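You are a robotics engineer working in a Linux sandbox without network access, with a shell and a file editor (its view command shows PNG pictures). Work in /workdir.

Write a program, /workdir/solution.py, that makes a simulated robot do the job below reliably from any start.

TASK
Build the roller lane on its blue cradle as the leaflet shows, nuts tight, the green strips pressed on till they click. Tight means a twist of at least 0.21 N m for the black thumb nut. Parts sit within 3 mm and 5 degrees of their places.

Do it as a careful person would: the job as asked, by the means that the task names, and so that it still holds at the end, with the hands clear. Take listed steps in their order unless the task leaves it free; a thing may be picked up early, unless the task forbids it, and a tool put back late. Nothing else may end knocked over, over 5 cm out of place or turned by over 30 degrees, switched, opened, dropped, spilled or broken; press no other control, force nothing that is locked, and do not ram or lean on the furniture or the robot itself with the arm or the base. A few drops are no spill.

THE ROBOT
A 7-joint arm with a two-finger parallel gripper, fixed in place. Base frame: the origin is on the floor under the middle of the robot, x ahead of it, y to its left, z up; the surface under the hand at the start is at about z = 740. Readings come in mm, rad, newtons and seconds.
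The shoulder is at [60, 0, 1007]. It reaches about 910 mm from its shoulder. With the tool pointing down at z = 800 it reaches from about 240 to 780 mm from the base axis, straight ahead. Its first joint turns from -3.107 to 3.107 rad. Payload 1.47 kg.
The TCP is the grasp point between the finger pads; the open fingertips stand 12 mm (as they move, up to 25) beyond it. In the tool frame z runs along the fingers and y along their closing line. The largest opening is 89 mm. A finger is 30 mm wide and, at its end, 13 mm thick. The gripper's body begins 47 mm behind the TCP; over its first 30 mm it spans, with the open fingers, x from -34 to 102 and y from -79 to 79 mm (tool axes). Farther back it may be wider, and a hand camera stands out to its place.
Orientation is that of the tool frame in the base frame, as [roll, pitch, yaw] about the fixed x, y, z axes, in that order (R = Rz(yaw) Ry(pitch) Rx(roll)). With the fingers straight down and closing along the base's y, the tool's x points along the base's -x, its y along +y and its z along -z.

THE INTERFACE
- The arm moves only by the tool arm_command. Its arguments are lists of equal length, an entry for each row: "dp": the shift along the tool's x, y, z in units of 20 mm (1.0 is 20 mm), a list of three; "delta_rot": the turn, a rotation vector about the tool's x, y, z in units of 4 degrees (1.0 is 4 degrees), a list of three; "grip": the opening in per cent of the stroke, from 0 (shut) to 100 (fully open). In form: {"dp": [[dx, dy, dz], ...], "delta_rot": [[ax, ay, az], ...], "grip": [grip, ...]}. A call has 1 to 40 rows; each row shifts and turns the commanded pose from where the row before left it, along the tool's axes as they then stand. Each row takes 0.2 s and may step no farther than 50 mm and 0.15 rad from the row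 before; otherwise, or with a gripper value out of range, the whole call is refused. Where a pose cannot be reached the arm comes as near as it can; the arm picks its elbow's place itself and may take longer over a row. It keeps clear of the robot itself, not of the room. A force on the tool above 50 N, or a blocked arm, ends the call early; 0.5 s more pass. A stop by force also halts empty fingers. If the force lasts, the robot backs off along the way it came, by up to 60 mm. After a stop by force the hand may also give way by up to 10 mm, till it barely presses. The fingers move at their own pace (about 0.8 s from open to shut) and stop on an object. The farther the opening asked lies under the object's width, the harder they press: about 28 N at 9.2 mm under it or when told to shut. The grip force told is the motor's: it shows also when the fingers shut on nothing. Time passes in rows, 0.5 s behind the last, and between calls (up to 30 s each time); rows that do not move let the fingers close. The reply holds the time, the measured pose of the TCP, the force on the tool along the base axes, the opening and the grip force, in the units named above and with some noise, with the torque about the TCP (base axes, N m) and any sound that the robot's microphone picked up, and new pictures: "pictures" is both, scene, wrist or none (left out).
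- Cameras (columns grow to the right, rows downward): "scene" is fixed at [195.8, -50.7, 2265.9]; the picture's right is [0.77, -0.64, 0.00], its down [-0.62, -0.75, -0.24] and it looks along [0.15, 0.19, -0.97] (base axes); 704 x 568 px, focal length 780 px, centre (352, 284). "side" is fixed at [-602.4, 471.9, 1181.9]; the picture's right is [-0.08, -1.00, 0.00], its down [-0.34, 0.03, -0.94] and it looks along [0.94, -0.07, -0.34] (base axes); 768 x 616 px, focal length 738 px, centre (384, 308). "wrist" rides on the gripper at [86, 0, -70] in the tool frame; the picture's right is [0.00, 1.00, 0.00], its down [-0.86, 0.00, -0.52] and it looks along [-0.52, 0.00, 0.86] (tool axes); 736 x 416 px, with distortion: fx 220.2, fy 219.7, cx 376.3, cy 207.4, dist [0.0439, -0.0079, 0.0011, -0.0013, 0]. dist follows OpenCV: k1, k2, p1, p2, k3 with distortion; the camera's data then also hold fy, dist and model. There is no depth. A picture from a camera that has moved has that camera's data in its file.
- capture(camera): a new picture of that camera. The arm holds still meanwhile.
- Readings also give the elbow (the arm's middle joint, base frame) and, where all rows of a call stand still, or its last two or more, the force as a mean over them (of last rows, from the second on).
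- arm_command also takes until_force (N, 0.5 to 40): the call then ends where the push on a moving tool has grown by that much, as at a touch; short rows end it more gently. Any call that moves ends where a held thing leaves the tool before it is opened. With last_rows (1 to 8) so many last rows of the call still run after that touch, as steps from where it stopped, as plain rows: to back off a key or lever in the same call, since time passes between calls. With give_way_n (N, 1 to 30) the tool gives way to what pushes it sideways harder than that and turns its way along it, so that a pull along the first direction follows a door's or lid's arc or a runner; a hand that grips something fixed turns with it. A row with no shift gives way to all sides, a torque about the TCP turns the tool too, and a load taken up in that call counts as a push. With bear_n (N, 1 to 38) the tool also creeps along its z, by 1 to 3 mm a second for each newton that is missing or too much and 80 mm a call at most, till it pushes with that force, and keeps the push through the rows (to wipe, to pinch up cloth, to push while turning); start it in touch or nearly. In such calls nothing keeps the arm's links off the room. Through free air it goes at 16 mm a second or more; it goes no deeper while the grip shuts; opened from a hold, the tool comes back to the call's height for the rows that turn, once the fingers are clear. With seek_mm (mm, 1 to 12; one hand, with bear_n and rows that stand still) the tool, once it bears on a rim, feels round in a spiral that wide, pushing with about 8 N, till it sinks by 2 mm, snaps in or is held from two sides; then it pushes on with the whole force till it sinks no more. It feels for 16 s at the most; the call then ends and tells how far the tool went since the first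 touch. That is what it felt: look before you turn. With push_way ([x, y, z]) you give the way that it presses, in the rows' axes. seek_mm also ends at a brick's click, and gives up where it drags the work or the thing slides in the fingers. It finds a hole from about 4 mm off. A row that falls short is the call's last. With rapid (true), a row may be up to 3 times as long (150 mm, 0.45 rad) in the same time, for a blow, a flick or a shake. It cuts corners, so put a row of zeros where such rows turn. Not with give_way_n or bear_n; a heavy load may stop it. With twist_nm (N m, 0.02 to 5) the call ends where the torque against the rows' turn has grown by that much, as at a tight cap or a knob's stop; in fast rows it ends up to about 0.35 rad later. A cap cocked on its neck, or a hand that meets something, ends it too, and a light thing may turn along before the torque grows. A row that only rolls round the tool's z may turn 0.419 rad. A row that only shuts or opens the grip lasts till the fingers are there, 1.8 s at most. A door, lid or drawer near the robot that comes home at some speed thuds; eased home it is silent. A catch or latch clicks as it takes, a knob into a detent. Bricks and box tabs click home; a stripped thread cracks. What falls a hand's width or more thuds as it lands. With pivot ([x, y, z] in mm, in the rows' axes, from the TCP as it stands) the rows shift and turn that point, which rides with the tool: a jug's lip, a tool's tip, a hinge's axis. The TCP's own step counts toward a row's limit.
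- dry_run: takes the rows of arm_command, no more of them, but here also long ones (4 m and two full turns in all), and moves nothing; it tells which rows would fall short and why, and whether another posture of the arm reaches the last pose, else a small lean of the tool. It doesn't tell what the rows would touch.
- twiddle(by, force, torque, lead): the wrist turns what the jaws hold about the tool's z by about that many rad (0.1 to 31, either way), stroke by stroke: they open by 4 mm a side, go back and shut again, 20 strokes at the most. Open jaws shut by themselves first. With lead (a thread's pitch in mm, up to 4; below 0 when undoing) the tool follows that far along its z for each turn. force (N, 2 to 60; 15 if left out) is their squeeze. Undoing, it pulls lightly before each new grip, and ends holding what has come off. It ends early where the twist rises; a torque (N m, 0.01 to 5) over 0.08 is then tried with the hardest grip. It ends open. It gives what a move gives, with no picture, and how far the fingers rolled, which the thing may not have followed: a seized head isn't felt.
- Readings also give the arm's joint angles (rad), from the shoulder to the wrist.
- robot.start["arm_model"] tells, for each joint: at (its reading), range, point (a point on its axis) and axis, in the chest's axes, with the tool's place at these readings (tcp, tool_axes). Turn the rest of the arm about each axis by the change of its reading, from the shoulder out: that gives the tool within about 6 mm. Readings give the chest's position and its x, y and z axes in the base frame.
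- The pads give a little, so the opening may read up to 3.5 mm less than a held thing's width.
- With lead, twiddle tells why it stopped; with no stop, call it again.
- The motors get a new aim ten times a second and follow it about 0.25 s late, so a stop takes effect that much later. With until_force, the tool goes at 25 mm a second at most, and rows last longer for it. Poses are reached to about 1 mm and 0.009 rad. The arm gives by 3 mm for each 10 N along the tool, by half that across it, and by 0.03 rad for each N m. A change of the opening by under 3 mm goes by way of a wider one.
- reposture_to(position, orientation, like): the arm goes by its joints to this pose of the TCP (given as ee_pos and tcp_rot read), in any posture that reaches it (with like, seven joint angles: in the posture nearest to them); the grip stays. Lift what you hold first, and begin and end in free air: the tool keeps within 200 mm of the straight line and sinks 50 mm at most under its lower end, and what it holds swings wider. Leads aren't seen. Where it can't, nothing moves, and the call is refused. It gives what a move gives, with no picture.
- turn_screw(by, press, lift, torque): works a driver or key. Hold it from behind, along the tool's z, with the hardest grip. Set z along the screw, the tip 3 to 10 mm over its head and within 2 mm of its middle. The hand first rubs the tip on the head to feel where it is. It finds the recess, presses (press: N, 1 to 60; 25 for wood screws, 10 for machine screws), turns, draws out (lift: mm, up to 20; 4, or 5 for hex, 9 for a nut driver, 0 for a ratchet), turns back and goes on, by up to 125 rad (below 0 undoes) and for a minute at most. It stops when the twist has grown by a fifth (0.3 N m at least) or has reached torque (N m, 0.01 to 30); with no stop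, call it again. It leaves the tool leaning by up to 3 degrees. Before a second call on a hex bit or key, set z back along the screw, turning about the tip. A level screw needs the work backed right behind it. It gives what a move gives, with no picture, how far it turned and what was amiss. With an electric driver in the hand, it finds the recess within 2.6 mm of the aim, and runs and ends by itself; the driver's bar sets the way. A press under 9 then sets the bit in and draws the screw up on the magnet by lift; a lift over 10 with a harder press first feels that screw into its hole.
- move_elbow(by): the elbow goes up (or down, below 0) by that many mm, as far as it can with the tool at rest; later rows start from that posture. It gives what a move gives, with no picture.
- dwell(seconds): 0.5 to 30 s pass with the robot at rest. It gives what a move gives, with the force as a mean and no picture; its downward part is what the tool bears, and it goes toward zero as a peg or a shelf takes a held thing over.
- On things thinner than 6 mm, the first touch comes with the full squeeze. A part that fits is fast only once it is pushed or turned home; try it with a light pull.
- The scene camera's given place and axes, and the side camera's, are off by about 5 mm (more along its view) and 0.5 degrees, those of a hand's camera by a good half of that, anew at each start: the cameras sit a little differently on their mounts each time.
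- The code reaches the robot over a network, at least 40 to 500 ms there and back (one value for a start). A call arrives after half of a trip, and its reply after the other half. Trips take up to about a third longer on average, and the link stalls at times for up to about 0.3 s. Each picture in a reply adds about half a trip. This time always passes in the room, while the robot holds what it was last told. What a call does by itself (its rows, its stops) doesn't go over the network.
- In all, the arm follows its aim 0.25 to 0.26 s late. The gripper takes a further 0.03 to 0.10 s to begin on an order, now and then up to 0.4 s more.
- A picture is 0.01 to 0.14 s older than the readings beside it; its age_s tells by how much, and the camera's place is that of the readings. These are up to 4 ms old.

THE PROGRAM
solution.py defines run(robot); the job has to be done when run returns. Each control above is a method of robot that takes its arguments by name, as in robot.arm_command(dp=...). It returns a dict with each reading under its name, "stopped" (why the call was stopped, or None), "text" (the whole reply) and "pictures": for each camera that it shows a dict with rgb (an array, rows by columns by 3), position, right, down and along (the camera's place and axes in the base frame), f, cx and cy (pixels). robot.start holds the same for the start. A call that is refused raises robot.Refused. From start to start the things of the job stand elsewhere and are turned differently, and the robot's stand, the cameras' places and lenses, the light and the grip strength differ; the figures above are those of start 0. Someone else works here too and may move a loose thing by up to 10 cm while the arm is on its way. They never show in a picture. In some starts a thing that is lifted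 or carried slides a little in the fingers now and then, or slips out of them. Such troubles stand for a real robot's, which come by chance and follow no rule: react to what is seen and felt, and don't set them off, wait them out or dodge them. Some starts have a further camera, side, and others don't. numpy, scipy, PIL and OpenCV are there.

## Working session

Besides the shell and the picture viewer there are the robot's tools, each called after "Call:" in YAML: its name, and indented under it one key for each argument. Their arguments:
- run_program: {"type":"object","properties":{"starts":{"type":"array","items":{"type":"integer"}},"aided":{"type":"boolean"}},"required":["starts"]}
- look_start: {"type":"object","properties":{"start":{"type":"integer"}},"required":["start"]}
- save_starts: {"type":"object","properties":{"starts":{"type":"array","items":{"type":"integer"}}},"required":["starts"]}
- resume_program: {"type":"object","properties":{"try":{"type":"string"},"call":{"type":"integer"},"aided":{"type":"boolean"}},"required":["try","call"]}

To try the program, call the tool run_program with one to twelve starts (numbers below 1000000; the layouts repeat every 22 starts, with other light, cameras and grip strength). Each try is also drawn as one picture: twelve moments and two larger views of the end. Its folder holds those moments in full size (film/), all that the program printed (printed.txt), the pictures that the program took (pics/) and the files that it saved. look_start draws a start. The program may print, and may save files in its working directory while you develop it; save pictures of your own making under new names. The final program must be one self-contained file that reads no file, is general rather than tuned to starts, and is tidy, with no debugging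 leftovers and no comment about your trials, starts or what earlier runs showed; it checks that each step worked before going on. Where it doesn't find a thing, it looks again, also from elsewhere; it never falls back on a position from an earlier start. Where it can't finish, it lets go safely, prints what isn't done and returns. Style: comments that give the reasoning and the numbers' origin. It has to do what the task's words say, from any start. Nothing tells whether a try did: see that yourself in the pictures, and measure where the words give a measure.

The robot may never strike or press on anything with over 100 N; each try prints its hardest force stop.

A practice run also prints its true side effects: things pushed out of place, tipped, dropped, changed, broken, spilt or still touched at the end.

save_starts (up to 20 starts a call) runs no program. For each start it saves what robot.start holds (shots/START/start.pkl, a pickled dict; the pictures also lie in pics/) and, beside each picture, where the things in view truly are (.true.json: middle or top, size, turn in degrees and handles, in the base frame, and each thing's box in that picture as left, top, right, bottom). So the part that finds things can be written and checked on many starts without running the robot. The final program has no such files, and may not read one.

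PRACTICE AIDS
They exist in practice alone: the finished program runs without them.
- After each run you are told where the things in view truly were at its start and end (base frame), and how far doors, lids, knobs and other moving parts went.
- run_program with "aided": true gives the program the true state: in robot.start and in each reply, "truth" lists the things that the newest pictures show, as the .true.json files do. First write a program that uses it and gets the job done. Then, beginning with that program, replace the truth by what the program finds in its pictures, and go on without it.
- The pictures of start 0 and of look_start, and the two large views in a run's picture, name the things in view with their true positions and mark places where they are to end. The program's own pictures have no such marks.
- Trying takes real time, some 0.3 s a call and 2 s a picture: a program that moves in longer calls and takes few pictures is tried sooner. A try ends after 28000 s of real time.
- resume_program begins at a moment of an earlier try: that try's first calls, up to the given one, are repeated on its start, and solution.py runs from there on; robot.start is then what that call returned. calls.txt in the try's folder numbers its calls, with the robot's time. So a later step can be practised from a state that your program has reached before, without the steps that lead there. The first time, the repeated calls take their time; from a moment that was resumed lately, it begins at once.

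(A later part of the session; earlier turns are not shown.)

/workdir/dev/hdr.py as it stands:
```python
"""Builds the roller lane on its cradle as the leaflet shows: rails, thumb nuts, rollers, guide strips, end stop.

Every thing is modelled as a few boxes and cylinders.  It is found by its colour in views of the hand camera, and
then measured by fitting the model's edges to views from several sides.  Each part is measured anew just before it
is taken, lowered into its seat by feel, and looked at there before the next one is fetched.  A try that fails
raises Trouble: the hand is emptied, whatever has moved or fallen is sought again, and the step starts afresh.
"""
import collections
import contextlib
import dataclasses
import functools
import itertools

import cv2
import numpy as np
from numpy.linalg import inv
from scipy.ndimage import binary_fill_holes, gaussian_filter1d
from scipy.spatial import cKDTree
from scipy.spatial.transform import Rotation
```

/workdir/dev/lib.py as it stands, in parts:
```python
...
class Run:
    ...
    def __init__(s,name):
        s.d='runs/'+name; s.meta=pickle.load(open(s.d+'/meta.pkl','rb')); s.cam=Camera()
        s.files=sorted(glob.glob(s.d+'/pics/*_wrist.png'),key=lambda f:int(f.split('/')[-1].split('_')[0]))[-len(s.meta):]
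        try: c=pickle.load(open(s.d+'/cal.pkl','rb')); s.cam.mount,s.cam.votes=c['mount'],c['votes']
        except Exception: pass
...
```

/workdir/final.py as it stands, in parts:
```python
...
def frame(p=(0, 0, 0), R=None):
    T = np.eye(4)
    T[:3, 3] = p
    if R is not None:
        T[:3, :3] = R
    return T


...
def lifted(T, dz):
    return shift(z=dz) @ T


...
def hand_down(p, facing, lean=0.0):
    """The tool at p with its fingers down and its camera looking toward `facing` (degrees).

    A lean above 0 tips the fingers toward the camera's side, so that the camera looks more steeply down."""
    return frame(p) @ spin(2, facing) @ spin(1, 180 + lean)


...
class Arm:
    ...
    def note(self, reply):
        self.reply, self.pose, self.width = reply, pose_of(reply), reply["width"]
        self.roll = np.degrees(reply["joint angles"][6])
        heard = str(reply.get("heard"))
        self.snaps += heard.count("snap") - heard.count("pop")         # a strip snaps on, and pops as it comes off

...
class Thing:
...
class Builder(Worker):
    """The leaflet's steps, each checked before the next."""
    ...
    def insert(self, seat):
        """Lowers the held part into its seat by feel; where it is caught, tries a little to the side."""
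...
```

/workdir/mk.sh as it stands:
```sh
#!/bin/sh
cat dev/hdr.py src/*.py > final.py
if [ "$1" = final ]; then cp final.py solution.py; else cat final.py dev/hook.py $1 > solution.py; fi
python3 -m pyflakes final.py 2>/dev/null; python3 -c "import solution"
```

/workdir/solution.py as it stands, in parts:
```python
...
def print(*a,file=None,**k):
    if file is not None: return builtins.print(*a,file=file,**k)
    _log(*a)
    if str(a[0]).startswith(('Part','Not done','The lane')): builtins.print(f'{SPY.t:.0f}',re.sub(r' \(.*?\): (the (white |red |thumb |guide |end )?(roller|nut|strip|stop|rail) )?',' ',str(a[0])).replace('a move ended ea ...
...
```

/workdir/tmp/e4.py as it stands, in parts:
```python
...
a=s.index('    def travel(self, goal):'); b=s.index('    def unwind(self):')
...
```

View /workdir/tmp/a.png

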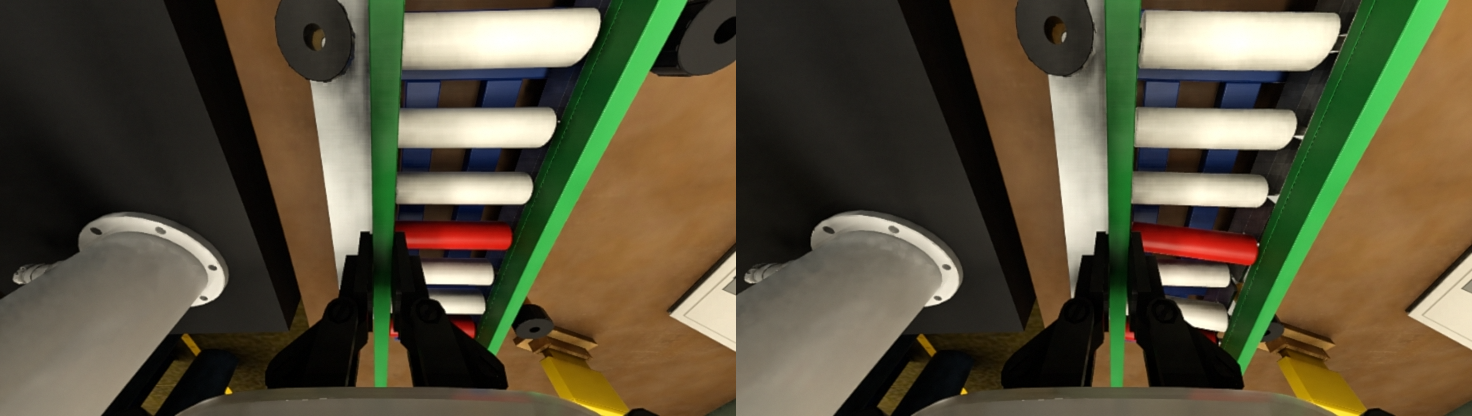

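```bash
cd /workdir; export OMP_NUM_THREADS=1 OPENBLAS_NUM_THREADS=1; ./mk.sh final; cat > tmp/late.py <<'E'
import sys; sys.path.insert(0,'/workdir')
import pickle, types, numpy as np
import solution as S
start=pickle.load(open('shots/22/start.pkl','rb'))
def trial(sounds):
    robot=types.SimpleNamespace(start=start,Refused=RuntimeError)
    b=S.Builder(robot); arm=b.arm; seat=S.frame((400,0,784)); b.grip=S.hand_down((0,0,34),0)
    thing=b.held=S.Thing(S.STRIPS,seat); b.width=10; arm.width=10; log=[]
    b.carry=lambda *a: None; b.bench.match=lambda *a:(1,1); b.let_go=lambda: log.append('let go')
    def at(z,heard=None):
        arm.note(dict(start,width=10,heard=heard)); arm.pose=S.lifted(seat,z)@b.grip
    arm.settle=lambda *a: at(20)
    it=iter(sounds)
    def feel(dz,force,step=1):
        heard,stopped=next(it); at(0 if stopped else 20,heard); log.append((round(dz),force,heard)); return stopped
    arm.feel=feel
    try: b.insert(seat); r='in'
    except S.Trouble as t: r=str(t)
    print(r,'| fast',thing.fast,log)
trial([('snap',True)])
trial([(None,True),(None,True),('snap',True)])
trial([(None,True),(None,True),(None,True)])
trial([(None,True),(None,True),('snap, pop',False),('snap',True)])
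E
python3 tmp/late.py; cmp final.py solution.py && wc solution.py; grep -n -i -E 'truth|open\(|pickle|debug|trial|\bstart [0-9]|earlier run' solution.py
```

```text
in | fast True [(-33, 10, 'snap')]
in | fast True [(-33, 10, None), (-8, 20, None), (22, 10, 'snap')]
the guide strip is jammed and has to be taken anew | fast False [(-33, 10, None), (-8, 20, None), (22, 10, None), 'let go']
in | fast True [(-33, 10, None), (-8, 20, None), (22, 10, 'snap, pop'), (-33, 10, 'snap')]
  1894  13473 102538 solution.py
```

Call:
run_program:
  starts: [302,303,304,305,306,307,308,309,310,311,313,314]
  aided: false

```text
start 302: the program ran to its end; ended at 1463 s after 922 calls; force stops 0; side effects: none; picture: runs/036_start302/film.png
truly, at the start (base frame, mm): blue lane cradle middle [422.0, 200.0, 757.0], turned -45.0 degrees; slotted rail middle [518.0, 319.0, 757.0], turned -46.0 degrees; slotted rail middle [558.0, 388.0, 757.0], turned -45.0 degrees; white roller middle [203.0, 437.0, 762.0], turned 45.0 degrees; white roller middle [76.0, 531.0, 755.0], turned -21.0 degrees; white roller middle [386.0, 626.0, 751.0], turned -115.0 degrees; white roller middle [407.0, 517.0, 751.0], turned 41.0 degrees; red brake roller middle [254.0, 371.0, 758.0], turned 145.0 degrees; white roller middle [139.0, 610.0, 751.0], turned 65.0 degrees; white roller middle [299.0, 555.0, 760.0], turned 136.0 degrees; red brake roller middle [147.0, 313.0, 751.0], turned 156.0 degrees; yellow end stop middle [730.0, 162.0, 782.0], turned -28.0 degrees; green guide strip middle [697.0, 14.0, 751.0], turned 45.0 degrees; green guide strip middle [722.0, -12.0, 751.0], turned 45.0 degrees; black thumb nut middle [727.0, -82.0, 762.0], turned -145.0 degrees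; black thumb nut middle [694.0, 242.0, 762.0], turned -59.0 degrees
truly, at the end (base frame, mm): blue lane cradle middle [421.0, 200.0, 757.0], turned -45.0 degrees; slotted rail middle [445.0, 277.0, 773.0], turned -45.0 degrees; slotted rail middle [344.0, 176.0, 773.0], turned 135.0 degrees; white roller middle [295.0, 325.0, 777.0], turned 45.0 degrees; white roller middle [437.0, 185.0, 777.0], turned -135.0 degrees; white roller middle [379.0, 240.0, 777.0], turned -135.0 degrees; white roller middle [323.0, 297.0, 777.0], turned 45.0 degrees; red brake roller middle [409.0, 213.0, 777.0], turned 45.0 degrees; white roller middle [466.0, 157.0, 777.0], turned 45.0 degrees; white roller middle [351.0, 268.0, 777.0], turned 45.0 degrees; red brake roller middle [494.0, 128.0, 777.0], turned 45.0 degrees; yellow end stop middle [521.0, 101.0, 781.0], turned -45.0 degrees; green guide strip middle [430.0, 262.0, 795.0], turned -45.0 degrees; green guide strip middle [359.0, 191.0, 795.0], turned -45.0 degrees; black thumb nut middle [410.0, 100.0, 781.0], turned -160.0 degrees; black thumb nut middle [521.0, 213.0, 781.0], turned -108.0 degrees
Part 2 (rail): the rail was not under the hand.
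Part 15 (guide strip): the white roller does not sit right.
Part 7 (white roller): the white roller was not under the hand.
The lane is built.

start 303: the program ran to its end; ended at 1571 s after 890 calls; force stops 0; side effects: none; picture: runs/036_start303/film.png
truly, at the start (base frame, mm): blue lane cradle middle [351.0, 271.0, 757.0], turned -45.0 degrees; slotted rail middle [432.0, 404.0, 757.0], turned -45.0 degrees; slotted rail middle [525.0, 410.0, 757.0], turned 138.0 degrees; white roller middle [45.0, 645.0, 751.0], turned -66.0 degrees; white roller middle [63.0, 549.0, 762.0], turned 45.0 degrees; white roller middle [89.0, 380.0, 751.0], turned 156.0 degrees; white roller middle [197.0, 619.0, 762.0], turned 45.0 degrees; red brake roller middle [96.0, 517.0, 762.0], turned 45.0 degrees; white roller middle [145.0, 433.0, 760.0], turned 144.0 degrees; white roller middle [290.0, 658.0, 751.0], turned -37.0 degrees; red brake roller middle [230.0, 586.0, 762.0], turned 45.0 degrees; yellow end stop middle [586.0, 214.0, 782.0], turned -46.0 degrees; green guide strip middle [623.0, 77.0, 751.0], turned 38.0 degrees; green guide strip middle [747.0, 44.0, 751.0], turned -138.0 degrees; black thumb nut middle [505.0, 97.0, 762.0], turned 34.0 degrees; black thumb nut middle [735.0, 319.0, 762.0], turned -125.0 degrees
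truly, at the end (base frame, mm): blue lane cradle middle [350.0, 271.0, 757.0], turned -45.0 degrees; slotted rail middle [374.0, 348.0, 773.0], turned -45.0 degrees; slotted rail middle [274.0, 247.0, 773.0], turned 135.0 degrees; white roller middle [309.0, 312.0, 777.0], turned -135.0 degrees; white roller middle [282.0, 340.0, 777.0], turned 45.0 degrees; white roller middle [226.0, 397.0, 777.0], turned 45.0 degrees; white roller middle [254.0, 368.0, 777.0], turned 45.0 degrees; red brake roller middle [424.0, 199.0, 777.0], turned 46.0 degrees; white roller middle [395.0, 226.0, 777.0], turned 45.0 degrees; white roller middle [366.0, 255.0, 777.0], turned -135.0 degrees; red brake roller middle [338.0, 283.0, 777.0], turned 45.0 degrees; yellow end stop middle [449.0, 171.0, 781.0], turned -45.0 degrees; green guide strip middle [359.0, 333.0, 795.0], turned 135.0 degrees; green guide strip middle [289.0, 262.0, 795.0], turned -45.0 degrees; black thumb nut middle [451.0, 282.0, 781.0], turned 17.0 degrees; black thumb nut middle [310.0, 424.0, 781.0], turned -118.0 degrees
Part 2 (rail): the rail was not under the hand.
Part 13 (white roller): the white roller had to be laid down and taken anew.
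The lane is built.

start 304: the program ran to its end; ended at 2880 s after 1463 calls; force stops 0; side effects: none; picture: runs/036_start304/film.png
truly, at the start (base frame, mm): blue lane cradle middle [440.0, -7.0, 757.0], turned -90.0 degrees; slotted rail middle [595.0, 44.0, 757.0], turned -89.0 degrees; slotted rail middle [701.0, 3.0, 757.0], turned -87.0 degrees; white roller middle [413.0, 210.0, 751.0], turned 178.0 degrees; white roller middle [700.0, 321.0, 751.0], turned 154.0 degrees; white roller middle [577.0, 256.0, 762.0], turned 0.0 degrees; white roller middle [577.0, 348.0, 762.0], turned 0.0 degrees; red brake roller middle [433.0, 348.0, 762.0], turned 0.0 degrees; white roller middle [407.0, 465.0, 751.0], turned -146.0 degrees; white roller middle [563.0, 453.0, 751.0], turned 19.0 degrees; red brake roller middle [577.0, 302.0, 762.0], turned 0.0 degrees; yellow end stop middle [523.0, -252.0, 782.0], turned -61.0 degrees; green guide strip middle [500.0, -325.0, 751.0], turned 0.0 degrees; green guide strip middle [603.0, -394.0, 751.0], turned 177.0 degrees; black thumb nut middle [621.0, -226.0, 762.0], turned -82.0 degrees; black thumb nut middle [616.0, -172.0, 762.0], turned 114.0 degrees
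truly, at the end (base frame, mm): blue lane cradle middle [439.0, -8.0, 757.0], turned -90.0 degrees; slotted rail middle [511.0, 29.0, 773.0], turned -90.0 degrees; slotted rail middle [367.0, 28.0, 773.0], turned 90.0 degrees; white roller middle [439.0, 88.0, 777.0], turned -179.0 degrees; white roller middle [438.0, 49.0, 777.0], turned -180.0 degrees; white roller middle [439.0, 168.0, 777.0], turned 1.0 degrees; white roller middle [438.0, 129.0, 777.0], turned 0.0 degrees; red brake roller middle [437.0, -111.0, 777.0], turned 0.0 degrees; white roller middle [440.0, -31.0, 777.0], turned -180.0 degrees; white roller middle [438.0, -72.0, 777.0], turned 1.0 degrees; red brake roller middle [439.0, 9.0, 777.0], turned 0.0 degrees; yellow end stop middle [523.0, -252.0, 782.0], turned -61.0 degrees; green guide strip middle [489.0, 29.0, 795.0], turned 90.0 degrees; green guide strip middle [-10.0, 210.0, 57.0], turned -32.0 degrees; black thumb nut middle [360.0, -71.0, 781.0], turned -105.0 degrees; black thumb nut middle [518.0, -71.0, 781.0], turned 67.0 degrees
Part 15 (guide strip): a move ended early (stopped in row 4: the held thing left the tool; the commanded pose is now the measured one).
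Part 15 (guide strip): a move ended early (stopped in row 1: the held thing left the tool; the commanded pose is now the measured one).
Part 15 (guide strip): the guide strip was not under the hand.
Part 15 (guide strip): the guide strip is not in the fingers.
Part 16 (guide strip): the guide strip was not where it had been.
Part 16 (guide strip): the guide strip was not where it had been.
Part 16 (guide strip): no guide strip was found.
Part 16 (guide strip): no guide strip was found.
Part 16 (guide strip): no guide strip was found.
Part 16 (guide strip): the guide strip was not where it had been.
Part 16 (guide strip): no guide strip was found.
Part 16 (guide strip): no guide strip was found.
Part 16 (guide strip): no guide strip was found.
Part 16 (guide strip): no guide strip was found.
Part 16 (guide strip): no guide strip was found.
Part 16 (guide strip): no guide strip was found.
Not done: parts 16 (guide strip), 17 (end stop).

start 305: the program ran to its end; ended at 1742 s after 885 calls; force stops 0; side effects: none; picture: runs/036_start305/film.png
truly, at the start (base frame, mm): blue lane cradle middle [422.0, 341.0, 757.0], turned -45.0 degrees; slotted rail middle [512.0, 471.0, 757.0], turned -48.0 degrees; slotted rail middle [585.0, 514.0, 757.0], turned -43.0 degrees; white roller middle [69.0, 657.0, 751.0], turned 104.0 degrees; white roller middle [90.0, 515.0, 751.0], turned 125.0 degrees; white roller middle [345.0, 630.0, 762.0], turned 45.0 degrees; white roller middle [148.0, 773.0, 751.0], turned -14.0 degrees; red brake roller middle [178.0, 593.0, 762.0], turned 45.0 degrees; white roller middle [251.0, 437.0, 751.0], turned -130.0 degrees; white roller middle [247.0, 727.0, 762.0], turned 45.0 degrees; red brake roller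 middle [312.0, 662.0, 762.0], turned 45.0 degrees; yellow end stop middle [717.0, 279.0, 782.0], turned -42.0 degrees; green guide strip middle [706.0, 177.0, 751.0], turned 46.0 degrees; green guide strip middle [797.0, 133.0, 751.0], turned -124.0 degrees; black thumb nut middle [479.0, 129.0, 762.0], turned -163.0 degrees; black thumb nut middle [595.0, 170.0, 762.0], turned 74.0 degrees
truly, at the end (base frame, mm): blue lane cradle middle [421.0, 342.0, 757.0], turned -45.0 degrees; slotted rail middle [446.0, 419.0, 773.0], turned -45.0 degrees; slotted rail middle [344.0, 318.0, 773.0], turned 135.0 degrees; white roller middle [379.0, 382.0, 777.0], turned 45.0 degrees; white roller middle [324.0, 439.0, 777.0], turned 45.0 degrees; white roller middle [296.0, 468.0, 777.0], turned 45.0 degrees; white roller middle [465.0, 298.0, 777.0], turned -135.0 degrees; red brake roller middle [494.0, 270.0, 777.0], turned 45.0 degrees; white roller middle [437.0, 326.0, 777.0], turned -135.0 degrees; white roller middle [352.0, 410.0, 777.0], turned 45.0 degrees; red brake roller middle [408.0, 354.0, 777.0], turned 45.0 degrees; yellow end stop middle [521.0, 242.0, 781.0], turned -45.0 degrees; green guide strip middle [431.0, 404.0, 795.0], turned 135.0 degrees; green guide strip middle [359.0, 333.0, 795.0], turned -45.0 degrees; black thumb nut middle [268.0, 383.0, 781.0], turned -154.0 degrees; black thumb nut middle [380.0, 495.0, 781.0], turned 55.0 degrees
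Part 13 (white roller): the white roller had to be laid down and taken anew.
Part 15 (guide strip): the guide strip was not under the hand.
The lane is built.

start 306: the program ran to its end; ended at 1397 s after 866 calls; force stops 0; side effects: none; picture: runs/036_start306/film.png
truly, at the start (base frame, mm): blue lane cradle middle [387.0, 235.0, 757.0], turned -45.0 degrees; slotted rail middle [458.0, 370.0, 757.0], turned -46.0 degrees; slotted rail middle [558.0, 429.0, 757.0], turned 146.0 degrees; white roller middle [99.0, 364.0, 751.0], turned -21.0 degrees; white roller middle [120.0, 595.0, 757.0], turned 137.0 degrees; white roller middle [176.0, 685.0, 751.0], turned 64.0 degrees; white roller middle [333.0, 651.0, 751.0], turned 116.0 degrees; red brake roller middle [171.0, 423.0, 760.0], turned -14.0 degrees; white roller middle [216.0, 321.0, 751.0], turned 46.0 degrees; white roller middle [34.0, 523.0, 751.0], turned 55.0 degrees; red brake roller middle [265.0, 551.0, 762.0], turned 45.0 degrees; yellow end stop middle [639.0, 194.0, 782.0], turned -30.0 degrees; green guide strip middle [690.0, 91.0, 751.0], turned 46.0 degrees; green guide strip middle [697.0, 8.0, 751.0], turned -123.0 degrees; black thumb nut middle [718.0, 272.0, 762.0], turned 65.0 degrees; black thumb nut middle [563.0, 34.0, 762.0], turned -68.0 degrees
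truly, at the end (base frame, mm): blue lane cradle middle [386.0, 236.0, 757.0], turned -45.0 degrees; slotted rail middle [410.0, 313.0, 773.0], turned -45.0 degrees; slotted rail middle [309.0, 211.0, 773.0], turned 135.0 degrees; white roller middle [260.0, 362.0, 777.0], turned -135.0 degrees; white roller middle [290.0, 333.0, 777.0], turned 45.0 degrees; white roller middle [346.0, 276.0, 777.0], turned 45.0 degrees; white roller middle [318.0, 305.0, 777.0], turned 45.0 degrees; red brake roller middle [459.0, 164.0, 777.0], turned 45.0 degrees; white roller middle [403.0, 220.0, 777.0], turned 45.0 degrees; white roller middle [430.0, 192.0, 777.0], turned 45.0 degrees; red brake roller middle [374.0, 248.0, 777.0], turned 45.0 degrees; yellow end stop middle [486.0, 137.0, 781.0], turned -45.0 degrees; green guide strip middle [395.0, 298.0, 795.0], turned -45.0 degrees; green guide strip middle [325.0, 226.0, 795.0], turned 135.0 degrees; black thumb nut middle [344.0, 388.0, 781.0], turned 48.0 degrees; black thumb nut middle [376.0, 135.0, 781.0], turned -115.0 degrees
Part 10 (white roller): the white roller was not under the hand.
Part 13 (white roller): the white roller was not under the hand.
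The lane is built.

start 307: the program ran to its end; ended at 2093 s after 1199 calls; force stops 0; side effects: none; picture: runs/036_start307/film.png
truly, at the start (base frame, mm): blue lane cradle middle [390.0, -7.0, 757.0], turned -90.0 degrees; slotted rail middle [541.0, 30.0, 757.0], turned -90.0 degrees; slotted rail middle [619.0, 30.0, 757.0], turned -90.0 degrees; white roller middle [530.0, 478.0, 751.0], turned -120.0 degrees; white roller middle [354.0, 434.0, 758.0], turned -79.0 degrees; white roller middle [527.0, 256.0, 762.0], turned 0.0 degrees; white roller middle [620.0, 262.0, 751.0], turned -82.0 degrees; red brake roller middle [304.0, 445.0, 751.0], turned 88.0 degrees; white roller middle [306.0, 225.0, 751.0], turned 125.0 degrees; white roller middle [527.0, 394.0, 762.0], turned 0.0 degrees; red brake roller middle [442.0, 202.0, 751.0], turned -9.0 degrees; yellow end stop middle [581.0, -203.0, 782.0], turned -73.0 degrees; green guide strip middle [465.0, -347.0, 751.0], turned 1.0 degrees; green guide strip middle [420.0, -483.0, 751.0], turned 20.0 degrees; black thumb nut middle [341.0, -205.0, 762.0], turned 90.0 degrees; black thumb nut middle [463.0, -255.0, 762.0], turned 176.0 degrees
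truly, at the end (base frame, mm): blue lane cradle middle [386.0, -8.0, 757.0], turned -88.0 degrees; slotted rail middle [456.0, 33.0, 773.0], turned -88.0 degrees; slotted rail middle [313.0, 27.0, 773.0], turned 92.0 degrees; white roller middle [383.0, 50.0, 777.0], turned -178.0 degrees; white roller middle [382.0, 89.0, 777.0], turned -178.0 degrees; white roller middle [379.0, 170.0, 777.0], turned 2.0 degrees; white roller middle [388.0, -70.0, 777.0], turned -178.0 degrees; red brake roller middle [385.0, 10.0, 777.0], turned 2.0 degrees; white roller middle [388.0, -30.0, 777.0], turned 2.0 degrees; white roller middle [380.0, 130.0, 777.0], turned 2.0 degrees; red brake roller middle [390.0, -110.0, 777.0], turned 2.0 degrees; yellow end stop middle [393.0, -149.0, 781.0], turned -88.0 degrees; green guide strip middle [435.0, 32.0, 795.0], turned 92.0 degrees; green guide strip middle [335.0, 28.0, 795.0], turned 92.0 degrees; black thumb nut middle [302.0, 126.0, 781.0], turned 72.0 degrees; black thumb nut middle [460.0, 133.0, 781.0], turned -167.0 degrees
Part 1 (rail): the hand met something on its way down.
Part 3 (thumb nut): a move ended early (stopped in row 1: the held thing left the tool; the commanded pose is now the measured one).
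Part 3 (thumb nut): the thumb nut was not under the hand.
Part 10 (white roller): a move ended early (stopped in row 16: the held thing left the tool; the commanded pose is now the measured one).
Part 14 (red roller): the red roller had to be drawn into the open.
Part 17 (end stop): the end stop is not in the fingers.
The lane is built.

start 308: the program ran to its end; ended at 1773 s after 981 calls; force stops 0; side effects: none; picture: runs/036_start308/film.png
truly, at the start (base frame, mm): blue lane cradle middle [387.0, 235.0, 757.0], turned -45.0 degrees; slotted rail middle [467.0, 368.0, 757.0], turned -45.0 degrees; slotted rail middle [524.0, 417.0, 757.0], turned 131.0 degrees; white roller middle [57.0, 564.0, 751.0], turned 73.0 degrees; white roller middle [70.0, 427.0, 751.0], turned 136.0 degrees; white roller middle [298.0, 518.0, 762.0], turned 45.0 degrees; white roller middle [233.0, 583.0, 762.0], turned 45.0 degrees; red brake roller middle [154.0, 692.0, 751.0], turned 0.0 degrees; white roller middle [249.0, 371.0, 751.0], turned -91.0 degrees; white roller middle [200.0, 616.0, 762.0], turned 45.0 degrees; red brake roller middle [360.0, 637.0, 751.0], turned 65.0 degrees; yellow end stop middle [584.0, 134.0, 782.0], turned -46.0 degrees; green guide strip middle [755.0, -68.0, 751.0], turned -125.0 degrees; green guide strip middle [762.0, 77.0, 751.0], turned 49.0 degrees; black thumb nut middle [627.0, 205.0, 762.0], turned 126.0 degrees; black thumb nut middle [497.0, 32.0, 762.0], turned 39.0 degrees
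truly, at the end (base frame, mm): blue lane cradle middle [386.0, 235.0, 757.0], turned -45.0 degrees; slotted rail middle [410.0, 313.0, 773.0], turned -45.0 degrees; slotted rail middle [309.0, 210.0, 773.0], turned 135.0 degrees; white roller middle [402.0, 219.0, 777.0], turned 45.0 degrees; white roller middle [430.0, 191.0, 777.0], turned 45.0 degrees; white roller middle [262.0, 361.0, 777.0], turned 46.0 degrees; white roller middle [289.0, 333.0, 777.0], turned 46.0 degrees; red brake roller middle [375.0, 248.0, 777.0], turned 46.0 degrees; white roller middle [344.0, 275.0, 777.0], turned -135.0 degrees; white roller middle [316.0, 303.0, 777.0], turned 45.0 degrees; red brake roller middle [458.0, 162.0, 777.0], turned 46.0 degrees; yellow end stop middle [486.0, 136.0, 781.0], turned -45.0 degrees; green guide strip middle [324.0, 226.0, 795.0], turned 135.0 degrees; green guide strip middle [395.0, 297.0, 795.0], turned -45.0 degrees; black thumb nut middle [486.0, 246.0, 781.0], turned 79.0 degrees; black thumb nut middle [233.0, 276.0, 781.0], turned 20.0 degrees
Part 11 (red roller): the red roller was not under the hand.
Part 13 (white roller): the white roller had to be laid down and taken anew.
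Part 15 (guide strip): the guide strip was not under the hand.
Part 16 (guide strip): the guide strip was not under the hand.
The lane is built.

start 309: the program ran to its end; ended at 1331 s after 850 calls; force stops 0; side effects: none; picture: runs/036_start309/film.png
truly, at the start (base frame, mm): blue lane cradle middle [440.0, -7.0, 757.0], turned -90.0 degrees; slotted rail middle [593.0, 51.0, 757.0], turned -95.0 degrees; slotted rail middle [671.0, 50.0, 757.0], turned -91.0 degrees; white roller middle [330.0, 305.0, 751.0], turned -87.0 degrees; white roller middle [406.0, 467.0, 751.0], turned -131.0 degrees; white roller middle [577.0, 256.0, 762.0], turned 0.0 degrees; white roller middle [598.0, 348.0, 760.0], turned -100.0 degrees; red brake roller middle [433.0, 348.0, 762.0], turned 0.0 degrees; white roller middle [453.0, 188.0, 751.0], turned 161.0 degrees; white roller middle [577.0, 490.0, 751.0], turned 166.0 degrees; red brake roller middle [677.0, 364.0, 751.0], turned -97.0 degrees; yellow end stop middle [492.0, -231.0, 782.0], turned -53.0 degrees; green guide strip middle [532.0, -323.0, 751.0], turned -4.0 degrees; green guide strip middle [572.0, -379.0, 751.0], turned 5.0 degrees; black thumb nut middle [385.0, -237.0, 762.0], turned -122.0 degrees; black thumb nut middle [490.0, -447.0, 762.0], turned 175.0 degrees
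truly, at the end (base frame, mm): blue lane cradle middle [439.0, -8.0, 757.0], turned -90.0 degrees; slotted rail middle [510.0, 29.0, 773.0], turned -90.0 degrees; slotted rail middle [367.0, 28.0, 773.0], turned 90.0 degrees; white roller middle [439.0, 128.0, 777.0], turned -179.0 degrees; white roller middle [439.0, 48.0, 777.0], turned -179.0 degrees; white roller middle [439.0, 168.0, 777.0], turned 0.0 degrees; white roller middle [439.0, -72.0, 777.0], turned -179.0 degrees; red brake roller middle [439.0, 8.0, 777.0], turned 0.0 degrees; white roller middle [438.0, 88.0, 777.0], turned -179.0 degrees; white roller middle [439.0, -32.0, 777.0], turned -180.0 degrees; red brake roller middle [440.0, -112.0, 777.0], turned -180.0 degrees; yellow end stop middle [439.0, -150.0, 781.0], turned -90.0 degrees; green guide strip middle [489.0, 29.0, 795.0], turned 90.0 degrees; green guide strip middle [388.0, 28.0, 795.0], turned 90.0 degrees; black thumb nut middle [359.0, 128.0, 781.0], turned -110.0 degrees; black thumb nut middle [360.0, -72.0, 781.0], turned -174.0 degrees
Part 13 (white roller): the white roller had to be laid down and taken anew.
The lane is built.

start 310: the program ran to its end; ended at 1557 s after 943 calls; force stops 0; side effects: none; picture: runs/036_start310/film.png
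truly, at the start (base frame, mm): blue lane cradle middle [352.0, 341.0, 757.0], turned -45.0 degrees; slotted rail middle [436.0, 481.0, 757.0], turned -49.0 degrees; slotted rail middle [566.0, 506.0, 757.0], turned 134.0 degrees; white roller middle [128.0, 555.0, 762.0], turned 45.0 degrees; white roller middle [17.0, 698.0, 751.0], turned 103.0 degrees; white roller middle [262.0, 624.0, 762.0], turned 45.0 degrees; white roller middle [194.0, 465.0, 751.0], turned -126.0 degrees; red brake roller middle [19.0, 524.0, 751.0], turned 140.0 degrees; white roller middle [183.0, 688.0, 760.0], turned -63.0 degrees; white roller middle [136.0, 799.0, 751.0], turned -138.0 degrees; red brake roller middle [253.0, 766.0, 751.0], turned 123.0 degrees; yellow end stop middle [669.0, 310.0, 782.0], turned -48.0 degrees; green guide strip middle [735.0, 52.0, 751.0], turned 35.0 degrees; green guide strip middle [719.0, 157.0, 751.0], turned 49.0 degrees; black thumb nut middle [521.0, 184.0, 762.0], turned 62.0 degrees; black thumb nut middle [595.0, 236.0, 762.0], turned -118.0 degrees
truly, at the end (base frame, mm): blue lane cradle middle [350.0, 340.0, 757.0], turned -46.0 degrees; slotted rail middle [376.0, 416.0, 773.0], turned -46.0 degrees; slotted rail middle [273.0, 316.0, 773.0], turned 134.0 degrees; white roller middle [225.0, 465.0, 777.0], turned 45.0 degrees; white roller middle [366.0, 323.0, 777.0], turned 45.0 degrees; white roller middle [255.0, 438.0, 777.0], turned 45.0 degrees; white roller middle [311.0, 381.0, 777.0], turned -135.0 degrees; red brake roller middle [340.0, 353.0, 777.0], turned 44.0 degrees; white roller middle [284.0, 410.0, 777.0], turned -136.0 degrees; white roller middle [393.0, 294.0, 777.0], turned -136.0 degrees; red brake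 roller middle [422.0, 266.0, 777.0], turned 44.0 degrees; yellow end stop middle [449.0, 239.0, 781.0], turned -46.0 degrees; green guide strip middle [289.0, 331.0, 795.0], turned 134.0 degrees; green guide strip middle [360.0, 401.0, 795.0], turned 134.0 degrees; black thumb nut middle [198.0, 382.0, 781.0], turned 71.0 degrees; black thumb nut middle [338.0, 239.0, 781.0], turned -138.0 degrees
Part 1 (rail): the rail was not under the hand.
Part 12 (white roller): the white roller was not under the hand.
Part 14 (red roller): the red roller had to be laid down and taken anew.
The lane is built.

start 311: the program ran to its end; ended at 1409 s after 866 calls; force stops 0; side effects: none; picture: runs/036_start311/film.png
truly, at the start (base frame, mm): blue lane cradle middle [387.0, 235.0, 757.0], turned -45.0 degrees; slotted rail middle [481.0, 336.0, 757.0], turned 137.0 degrees; slotted rail middle [517.0, 421.0, 757.0], turned -45.0 degrees; white roller middle [163.0, 449.0, 762.0], turned 45.0 degrees; white roller middle [19.0, 472.0, 751.0], turned 130.0 degrees; white roller middle [253.0, 392.0, 751.0], turned -116.0 degrees; white roller middle [344.0, 642.0, 751.0], turned 94.0 degrees; red brake roller middle [33.0, 576.0, 751.0], turned 126.0 degrees; white roller middle [196.0, 416.0, 762.0], turned 45.0 degrees; white roller middle [104.0, 640.0, 751.0], turned -35.0 degrees; red brake roller middle [319.0, 516.0, 760.0], turned -41.0 degrees; yellow end stop middle [679.0, 187.0, 782.0], turned -37.0 degrees; green guide strip middle [716.0, 138.0, 751.0], turned -132.0 degrees; green guide strip middle [734.0, 27.0, 751.0], turned 49.0 degrees; black thumb nut middle [729.0, -76.0, 762.0], turned 104.0 degrees; black thumb nut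 middle [697.0, 285.0, 762.0], turned 31.0 degrees
truly, at the end (base frame, mm): blue lane cradle middle [385.0, 234.0, 757.0], turned -45.0 degrees; slotted rail middle [409.0, 311.0, 773.0], turned -45.0 degrees; slotted rail middle [308.0, 210.0, 773.0], turned 135.0 degrees; white roller middle [287.0, 330.0, 777.0], turned 45.0 degrees; white roller middle [429.0, 189.0, 777.0], turned 45.0 degrees; white roller middle [345.0, 275.0, 777.0], turned -135.0 degrees; white roller middle [316.0, 302.0, 777.0], turned 45.0 degrees; red brake roller middle [373.0, 246.0, 777.0], turned 45.0 degrees; white roller middle [260.0, 359.0, 777.0], turned 45.0 degrees; white roller middle [401.0, 218.0, 777.0], turned -135.0 degrees; red brake roller middle [457.0, 161.0, 777.0], turned -135.0 degrees; yellow end stop middle [485.0, 135.0, 781.0], turned -45.0 degrees; green guide strip middle [394.0, 295.0, 795.0], turned 135.0 degrees; green guide strip middle [323.0, 225.0, 795.0], turned -45.0 degrees; black thumb nut middle [374.0, 133.0, 781.0], turned 85.0 degrees; black thumb nut middle [485.0, 245.0, 781.0], turned -18.0 degrees
Part 2 (rail): a move ended early (stopped in row 3: the held thing left the tool; the commanded pose is now the measured one).
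The lane is built.

start 313: the program ran to its end; ended at 1618 s after 912 calls; force stops 0; side effects: none; picture: runs/036_start313/film.png
truly, at the start (base frame, mm): blue lane cradle middle [340.0, -107.0, 757.0], turned -90.0 degrees; slotted rail middle [498.0, -76.0, 757.0], turned -88.0 degrees; slotted rail middle [601.0, -93.0, 757.0], turned -88.0 degrees; white roller middle [247.0, 322.0, 751.0], turned 53.0 degrees; white roller middle [350.0, 349.0, 756.0], turned -98.0 degrees; white roller middle [477.0, 156.0, 762.0], turned 0.0 degrees; white roller middle [583.0, 195.0, 751.0], turned -114.0 degrees; red brake roller middle [246.0, 171.0, 751.0], turned -94.0 degrees; white roller middle [333.0, 156.0, 762.0], turned 0.0 degrees; white roller middle [498.0, 335.0, 757.0], turned 114.0 degrees; red brake roller middle [459.0, 119.0, 751.0], turned 1.0 degrees; yellow end stop middle [574.0, -341.0, 782.0], turned -100.0 degrees; green guide strip middle [492.0, -425.0, 751.0], turned -174.0 degrees; green guide strip middle [375.0, -479.0, 751.0], turned 3.0 degrees; black thumb nut middle [511.0, -530.0, 762.0], turned -32.0 degrees; black thumb nut middle [348.0, -311.0, 762.0], turned -95.0 degrees
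truly, at the end (base frame, mm): blue lane cradle middle [339.0, -106.0, 757.0], turned -90.0 degrees; slotted rail middle [410.0, -70.0, 773.0], turned -90.0 degrees; slotted rail middle [267.0, -70.0, 773.0], turned 90.0 degrees; white roller middle [339.0, -50.0, 777.0], turned 0.0 degrees; white roller middle [337.0, -130.0, 777.0], turned -180.0 degrees; white roller middle [339.0, 30.0, 777.0], turned 0.0 degrees; white roller middle [338.0, -9.0, 777.0], turned -180.0 degrees; red brake roller middle [339.0, -209.0, 777.0], turned -180.0 degrees; white roller middle [339.0, 70.0, 777.0], turned 0.0 degrees; white roller middle [340.0, -169.0, 777.0], turned 0.0 degrees; red brake roller middle [337.0, -90.0, 777.0], turned 0.0 degrees; yellow end stop middle [339.0, -247.0, 781.0], turned -90.0 degrees; green guide strip middle [389.0, -70.0, 795.0], turned 90.0 degrees; green guide strip middle [288.0, -70.0, 795.0], turned -90.0 degrees; black thumb nut middle [417.0, 31.0, 781.0], turned -20.0 degrees; black thumb nut middle [418.0, -169.0, 781.0], turned -113.0 degrees
Part 5 (thumb nut): the thumb nut was not under the hand.
Part 14 (red roller): the red roller had to be laid down and taken anew.
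The lane is built.

start 314: the program ran to its end; ended at 1399 s after 852 calls; force stops 0; side effects: none; picture: runs/036_start314/film.png
truly, at the start (base frame, mm): blue lane cradle middle [387.0, 306.0, 757.0], turned -45.0 degrees; slotted rail middle [461.0, 442.0, 757.0], turned -42.0 degrees; slotted rail middle [426.0, 610.0, 757.0], turned 136.0 degrees; white roller middle [100.0, 394.0, 751.0], turned 132.0 degrees; white roller middle [75.0, 552.0, 762.0], turned 43.0 degrees; white roller middle [275.0, 549.0, 762.0], turned 43.0 degrees; white roller middle [212.0, 616.0, 762.0], turned 43.0 degrees; red brake roller middle [107.0, 518.0, 762.0], turned 43.0 degrees; white roller middle [48.0, 622.0, 751.0], turned 6.0 degrees; white roller middle [154.0, 774.0, 751.0], turned 3.0 degrees; red brake roller middle [244.0, 582.0, 762.0], turned 43.0 degrees; yellow end stop middle [573.0, 190.0, 782.0], turned -51.0 degrees; green guide strip middle [659.0, 137.0, 751.0], turned 49.0 degrees; green guide strip middle [698.0, 106.0, 751.0], turned 47.0 degrees; black thumb nut middle [661.0, 314.0, 762.0], turned 71.0 degrees; black thumb nut middle [764.0, -2.0, 762.0], turned -56.0 degrees
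truly, at the end (base frame, mm): blue lane cradle middle [386.0, 306.0, 757.0], turned -45.0 degrees; slotted rail middle [411.0, 383.0, 773.0], turned -45.0 degrees; slotted rail middle [309.0, 282.0, 773.0], turned 135.0 degrees; white roller middle [402.0, 290.0, 777.0], turned 45.0 degrees; white roller middle [318.0, 374.0, 777.0], turned 45.0 degrees; white roller middle [261.0, 431.0, 777.0], turned 45.0 degrees; white roller middle [290.0, 404.0, 777.0], turned 45.0 degrees; red brake roller middle [460.0, 235.0, 777.0], turned 45.0 degrees; white roller middle [347.0, 348.0, 777.0], turned 45.0 degrees; white roller middle [431.0, 262.0, 777.0], turned 45.0 degrees; red brake roller middle [374.0, 318.0, 777.0], turned 45.0 degrees; yellow end stop middle [486.0, 207.0, 781.0], turned -45.0 degrees; green guide strip middle [396.0, 368.0, 795.0], turned 135.0 degrees; green guide strip middle [325.0, 297.0, 795.0], turned 135.0 degrees; black thumb nut middle [487.0, 318.0, 781.0], turned 53.0 degrees; black thumb nut middle [345.0, 459.0, 781.0], turned -74.0 degrees
Part 13 (white roller): a move ended early (stopped in row 13: the held thing left the tool; the commanded pose is now the measured one).
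The lane is built.
```

View /workdir/runs/036_start304/film.png

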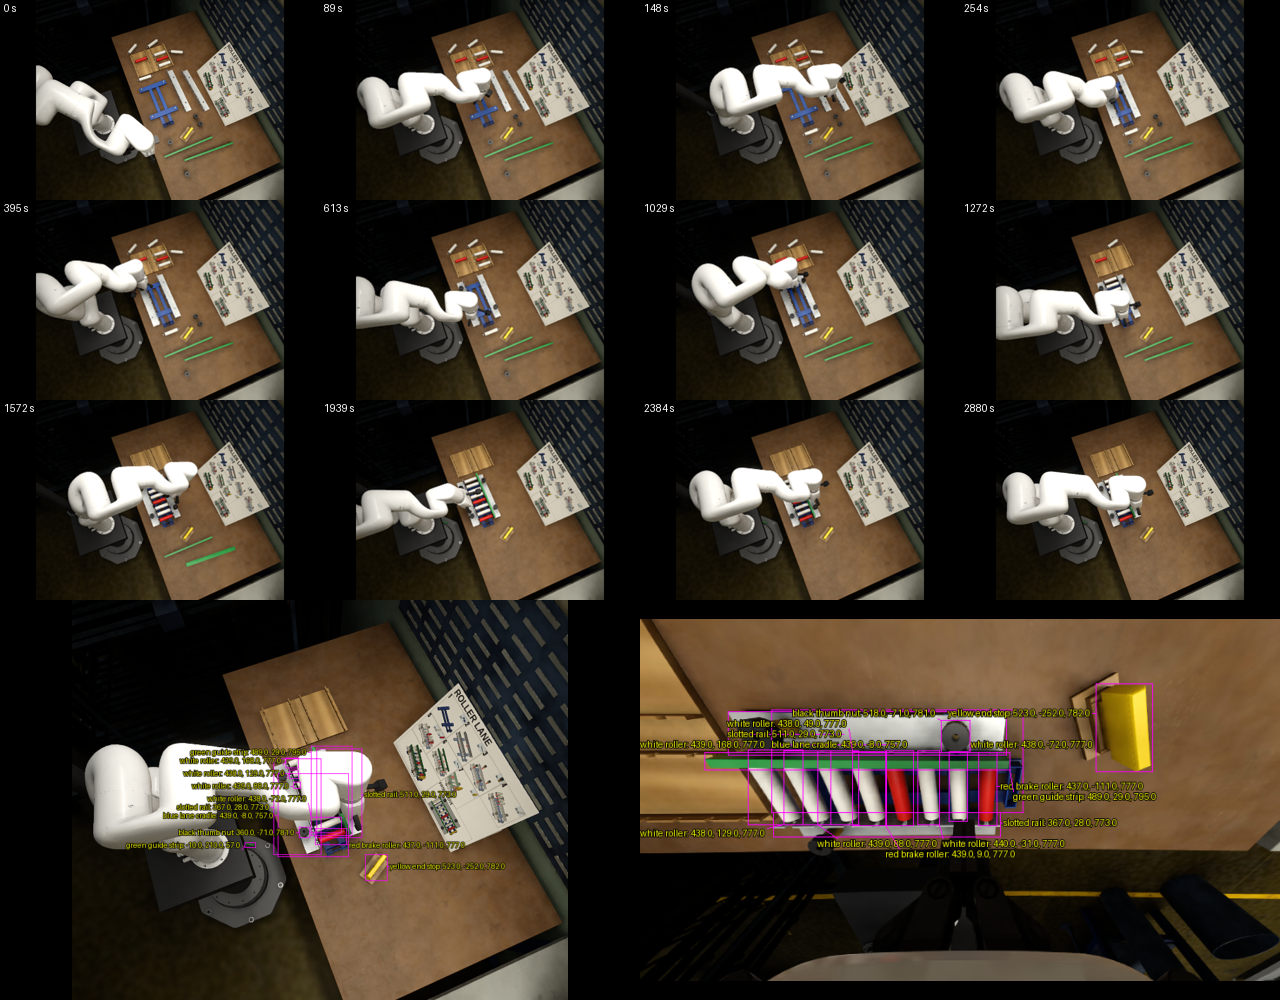

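```bash
cd /workdir; cp solution.py bak/solution_036.py; ls runs/036_start304; ls runs/036_start304/pics | wc -l; ls runs/036_start304/film; ls runs/036_start304/pics | grep png | sort -n | tr '\n' ' ' | sed 's/_wrist.png//g'; echo; cat runs/036_start304/pics/$(ls runs/036_start304/pics | grep json | sort -n | sed -n 170p)
```

```text
calls.txt
film
film.png
pics
printed.txt
solution.py
920
00_0s.png
01_89s.png
02_148s.png
03_254s.png
04_395s.png
05_613s.png
06_1029s.png
07_1272s.png
08_1572s.png
09_1939s.png
10_2384s.png
11_2880s.png
000_scene.png 000_side.png 000 005 009 011 014 016 019 021 024 026 029 031 034 038 041 043 049 061 071 073 075 081 094 107 109 111 114 117 119 125 134 143 145 148 151 153 155 160 174 229 231 233 236 238 240 245 252 307 309 311 315 317 321 334 388 390 392 395 397 399 403 413 462 464 466 469 471 473 479 487 496 498 500 503 505 508 513 521 530 532 534 537 539 543 548 559 566 568 570 573 575 577 582 590 601 603 605 608 610 612 617 626 633 635 637 640 642 644 649 658 667 669 672 675 677 679 684 694 701 703 705 708 711 713 718 727 736 738 740 742 744 746 748 750 752 756 758 760 765 777 779 781 783 785 787 789 791 793 795 797 800 802 804 806 809 811 813 818 833 835 837 839 841 843 846 848 850 852 854 856 858 860 862 865 867 869 874 878 880 882 884 886 888 890 892 894 898 900 902 904 906 908 910 912 914 916 918 920 923 925 927 932 942 944 946 949 951 953 955 957 959 961 963 965 967 969 971 974 976 978 983 993 1003 1005 1007 1009 1011 1013 1016 1018 1020 1025 1035 1046 1048 1050 1054 1056 1058 1061 1063 1065 1067 1069 1071 1073 1075 1077 1079 1081 1083 1085 1087 1089 1091 1093 1095 1097 1099 1101 1104 1106 1108 1112 1114 1116 1119 1121 1123 1125 1127 1129 1131 1133 1135 1137 1139 1141 1143 1145 1147 1149 1151 1153 1156 1158 1160 1162 1164 1166 1169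 1171 1173 1175 1177 1179 1182 1184 1186 1188 1190 1192 1194 1196 1198 1201 1203 1205 1207 1209 1211 1213 1215 1219 1221 1223 1225 1228 1230 1232 1235 1237 1239 1241 1243 1245 1247 1249 1251 1253 1255 1257 1259 1261 1263 1266 1268 1270 1272 1274 1276 1278 1280 1282 1286 1288 1290 1292 1294 1296 1298 1300 1302 1304 1306 1308 1311 1313 1315 1319 1321 1323 1327 1329 1331 1335 1337 1339 1341 1343 1345 1347 1349 1351 1354 1356 1358 1360 1362 1364 1366 1368 1370 1372 1374 1376 1379 1381 1383 1385 1387 1389 1391 1393 1395 1397 1399 1401 1404 1406 1408 1410 1412 1414 1416 1419 1421 1423 1425 1427 1430 1432 1436 1438 1440 1442 1444 1446 1448 1450 1452 1454 1457 1459 1461 1463 1465 1467 1469 1471 1473 1475 1477 1479 1481 1483 1485 1489 1491 1493 1495 1497 1499 1501 1503 1505 1507 1509 1511 1514 1516 1518 1520 1522 1524 1526 1528 1530 
{"position": [560.7, 140.8, 919.0], "right": [0.275, -0.9614, 0.0017], "down": [-0.574, -0.1628, 0.8025], "along": [-0.7713, -0.2217, -0.5967], "f": 220.2, "cx": 376.3, "cy": 207.4, "fy": 219.7, "dist": [0.0439, -0.0079, 0.0011, -0.0013, 0], "model": "radial", "age_s": 0.032}
```

```bash
cd /workdir; cat > tmp/sheet.py <<'E'
import sys,cv2,glob,json,numpy as np
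d=sys.argv[1]; ks=[int(a) for a in sys.argv[3:]]; cols=int(sys.argv[2])
ims=[]
for k in ks:
    im=cv2.imread(f'runs/{d}/pics/{k:03d}_wrist.png'); j=json.load(open(f'runs/{d}/pics/{k:03d}_wrist.json'))
    w=1600//cols; im=cv2.resize(im,(w,w*416//736),interpolation=cv2.INTER_AREA)
    cv2.putText(im,f"{k} {np.round(j['position']).astype(int).tolist()}",(4,14),0,0.45,(0,255,255),1); ims.append(im)
while len(ims)%cols: ims.append(ims[0]*0)
cv2.imwrite('tmp/a.png',np.vstack([np.hstack(ims[i:i+cols]) for i in range(0,len(ims),cols)]))
E
python3 tmp/sheet.py 036_start304 4 756 765 777 779 781 809 811 813 818 833 835 837 865 867 869 874 878 880 923 925 927 932 942 944 946 974 976 978 983 993 1003 1005
```

```text
(no output)
```

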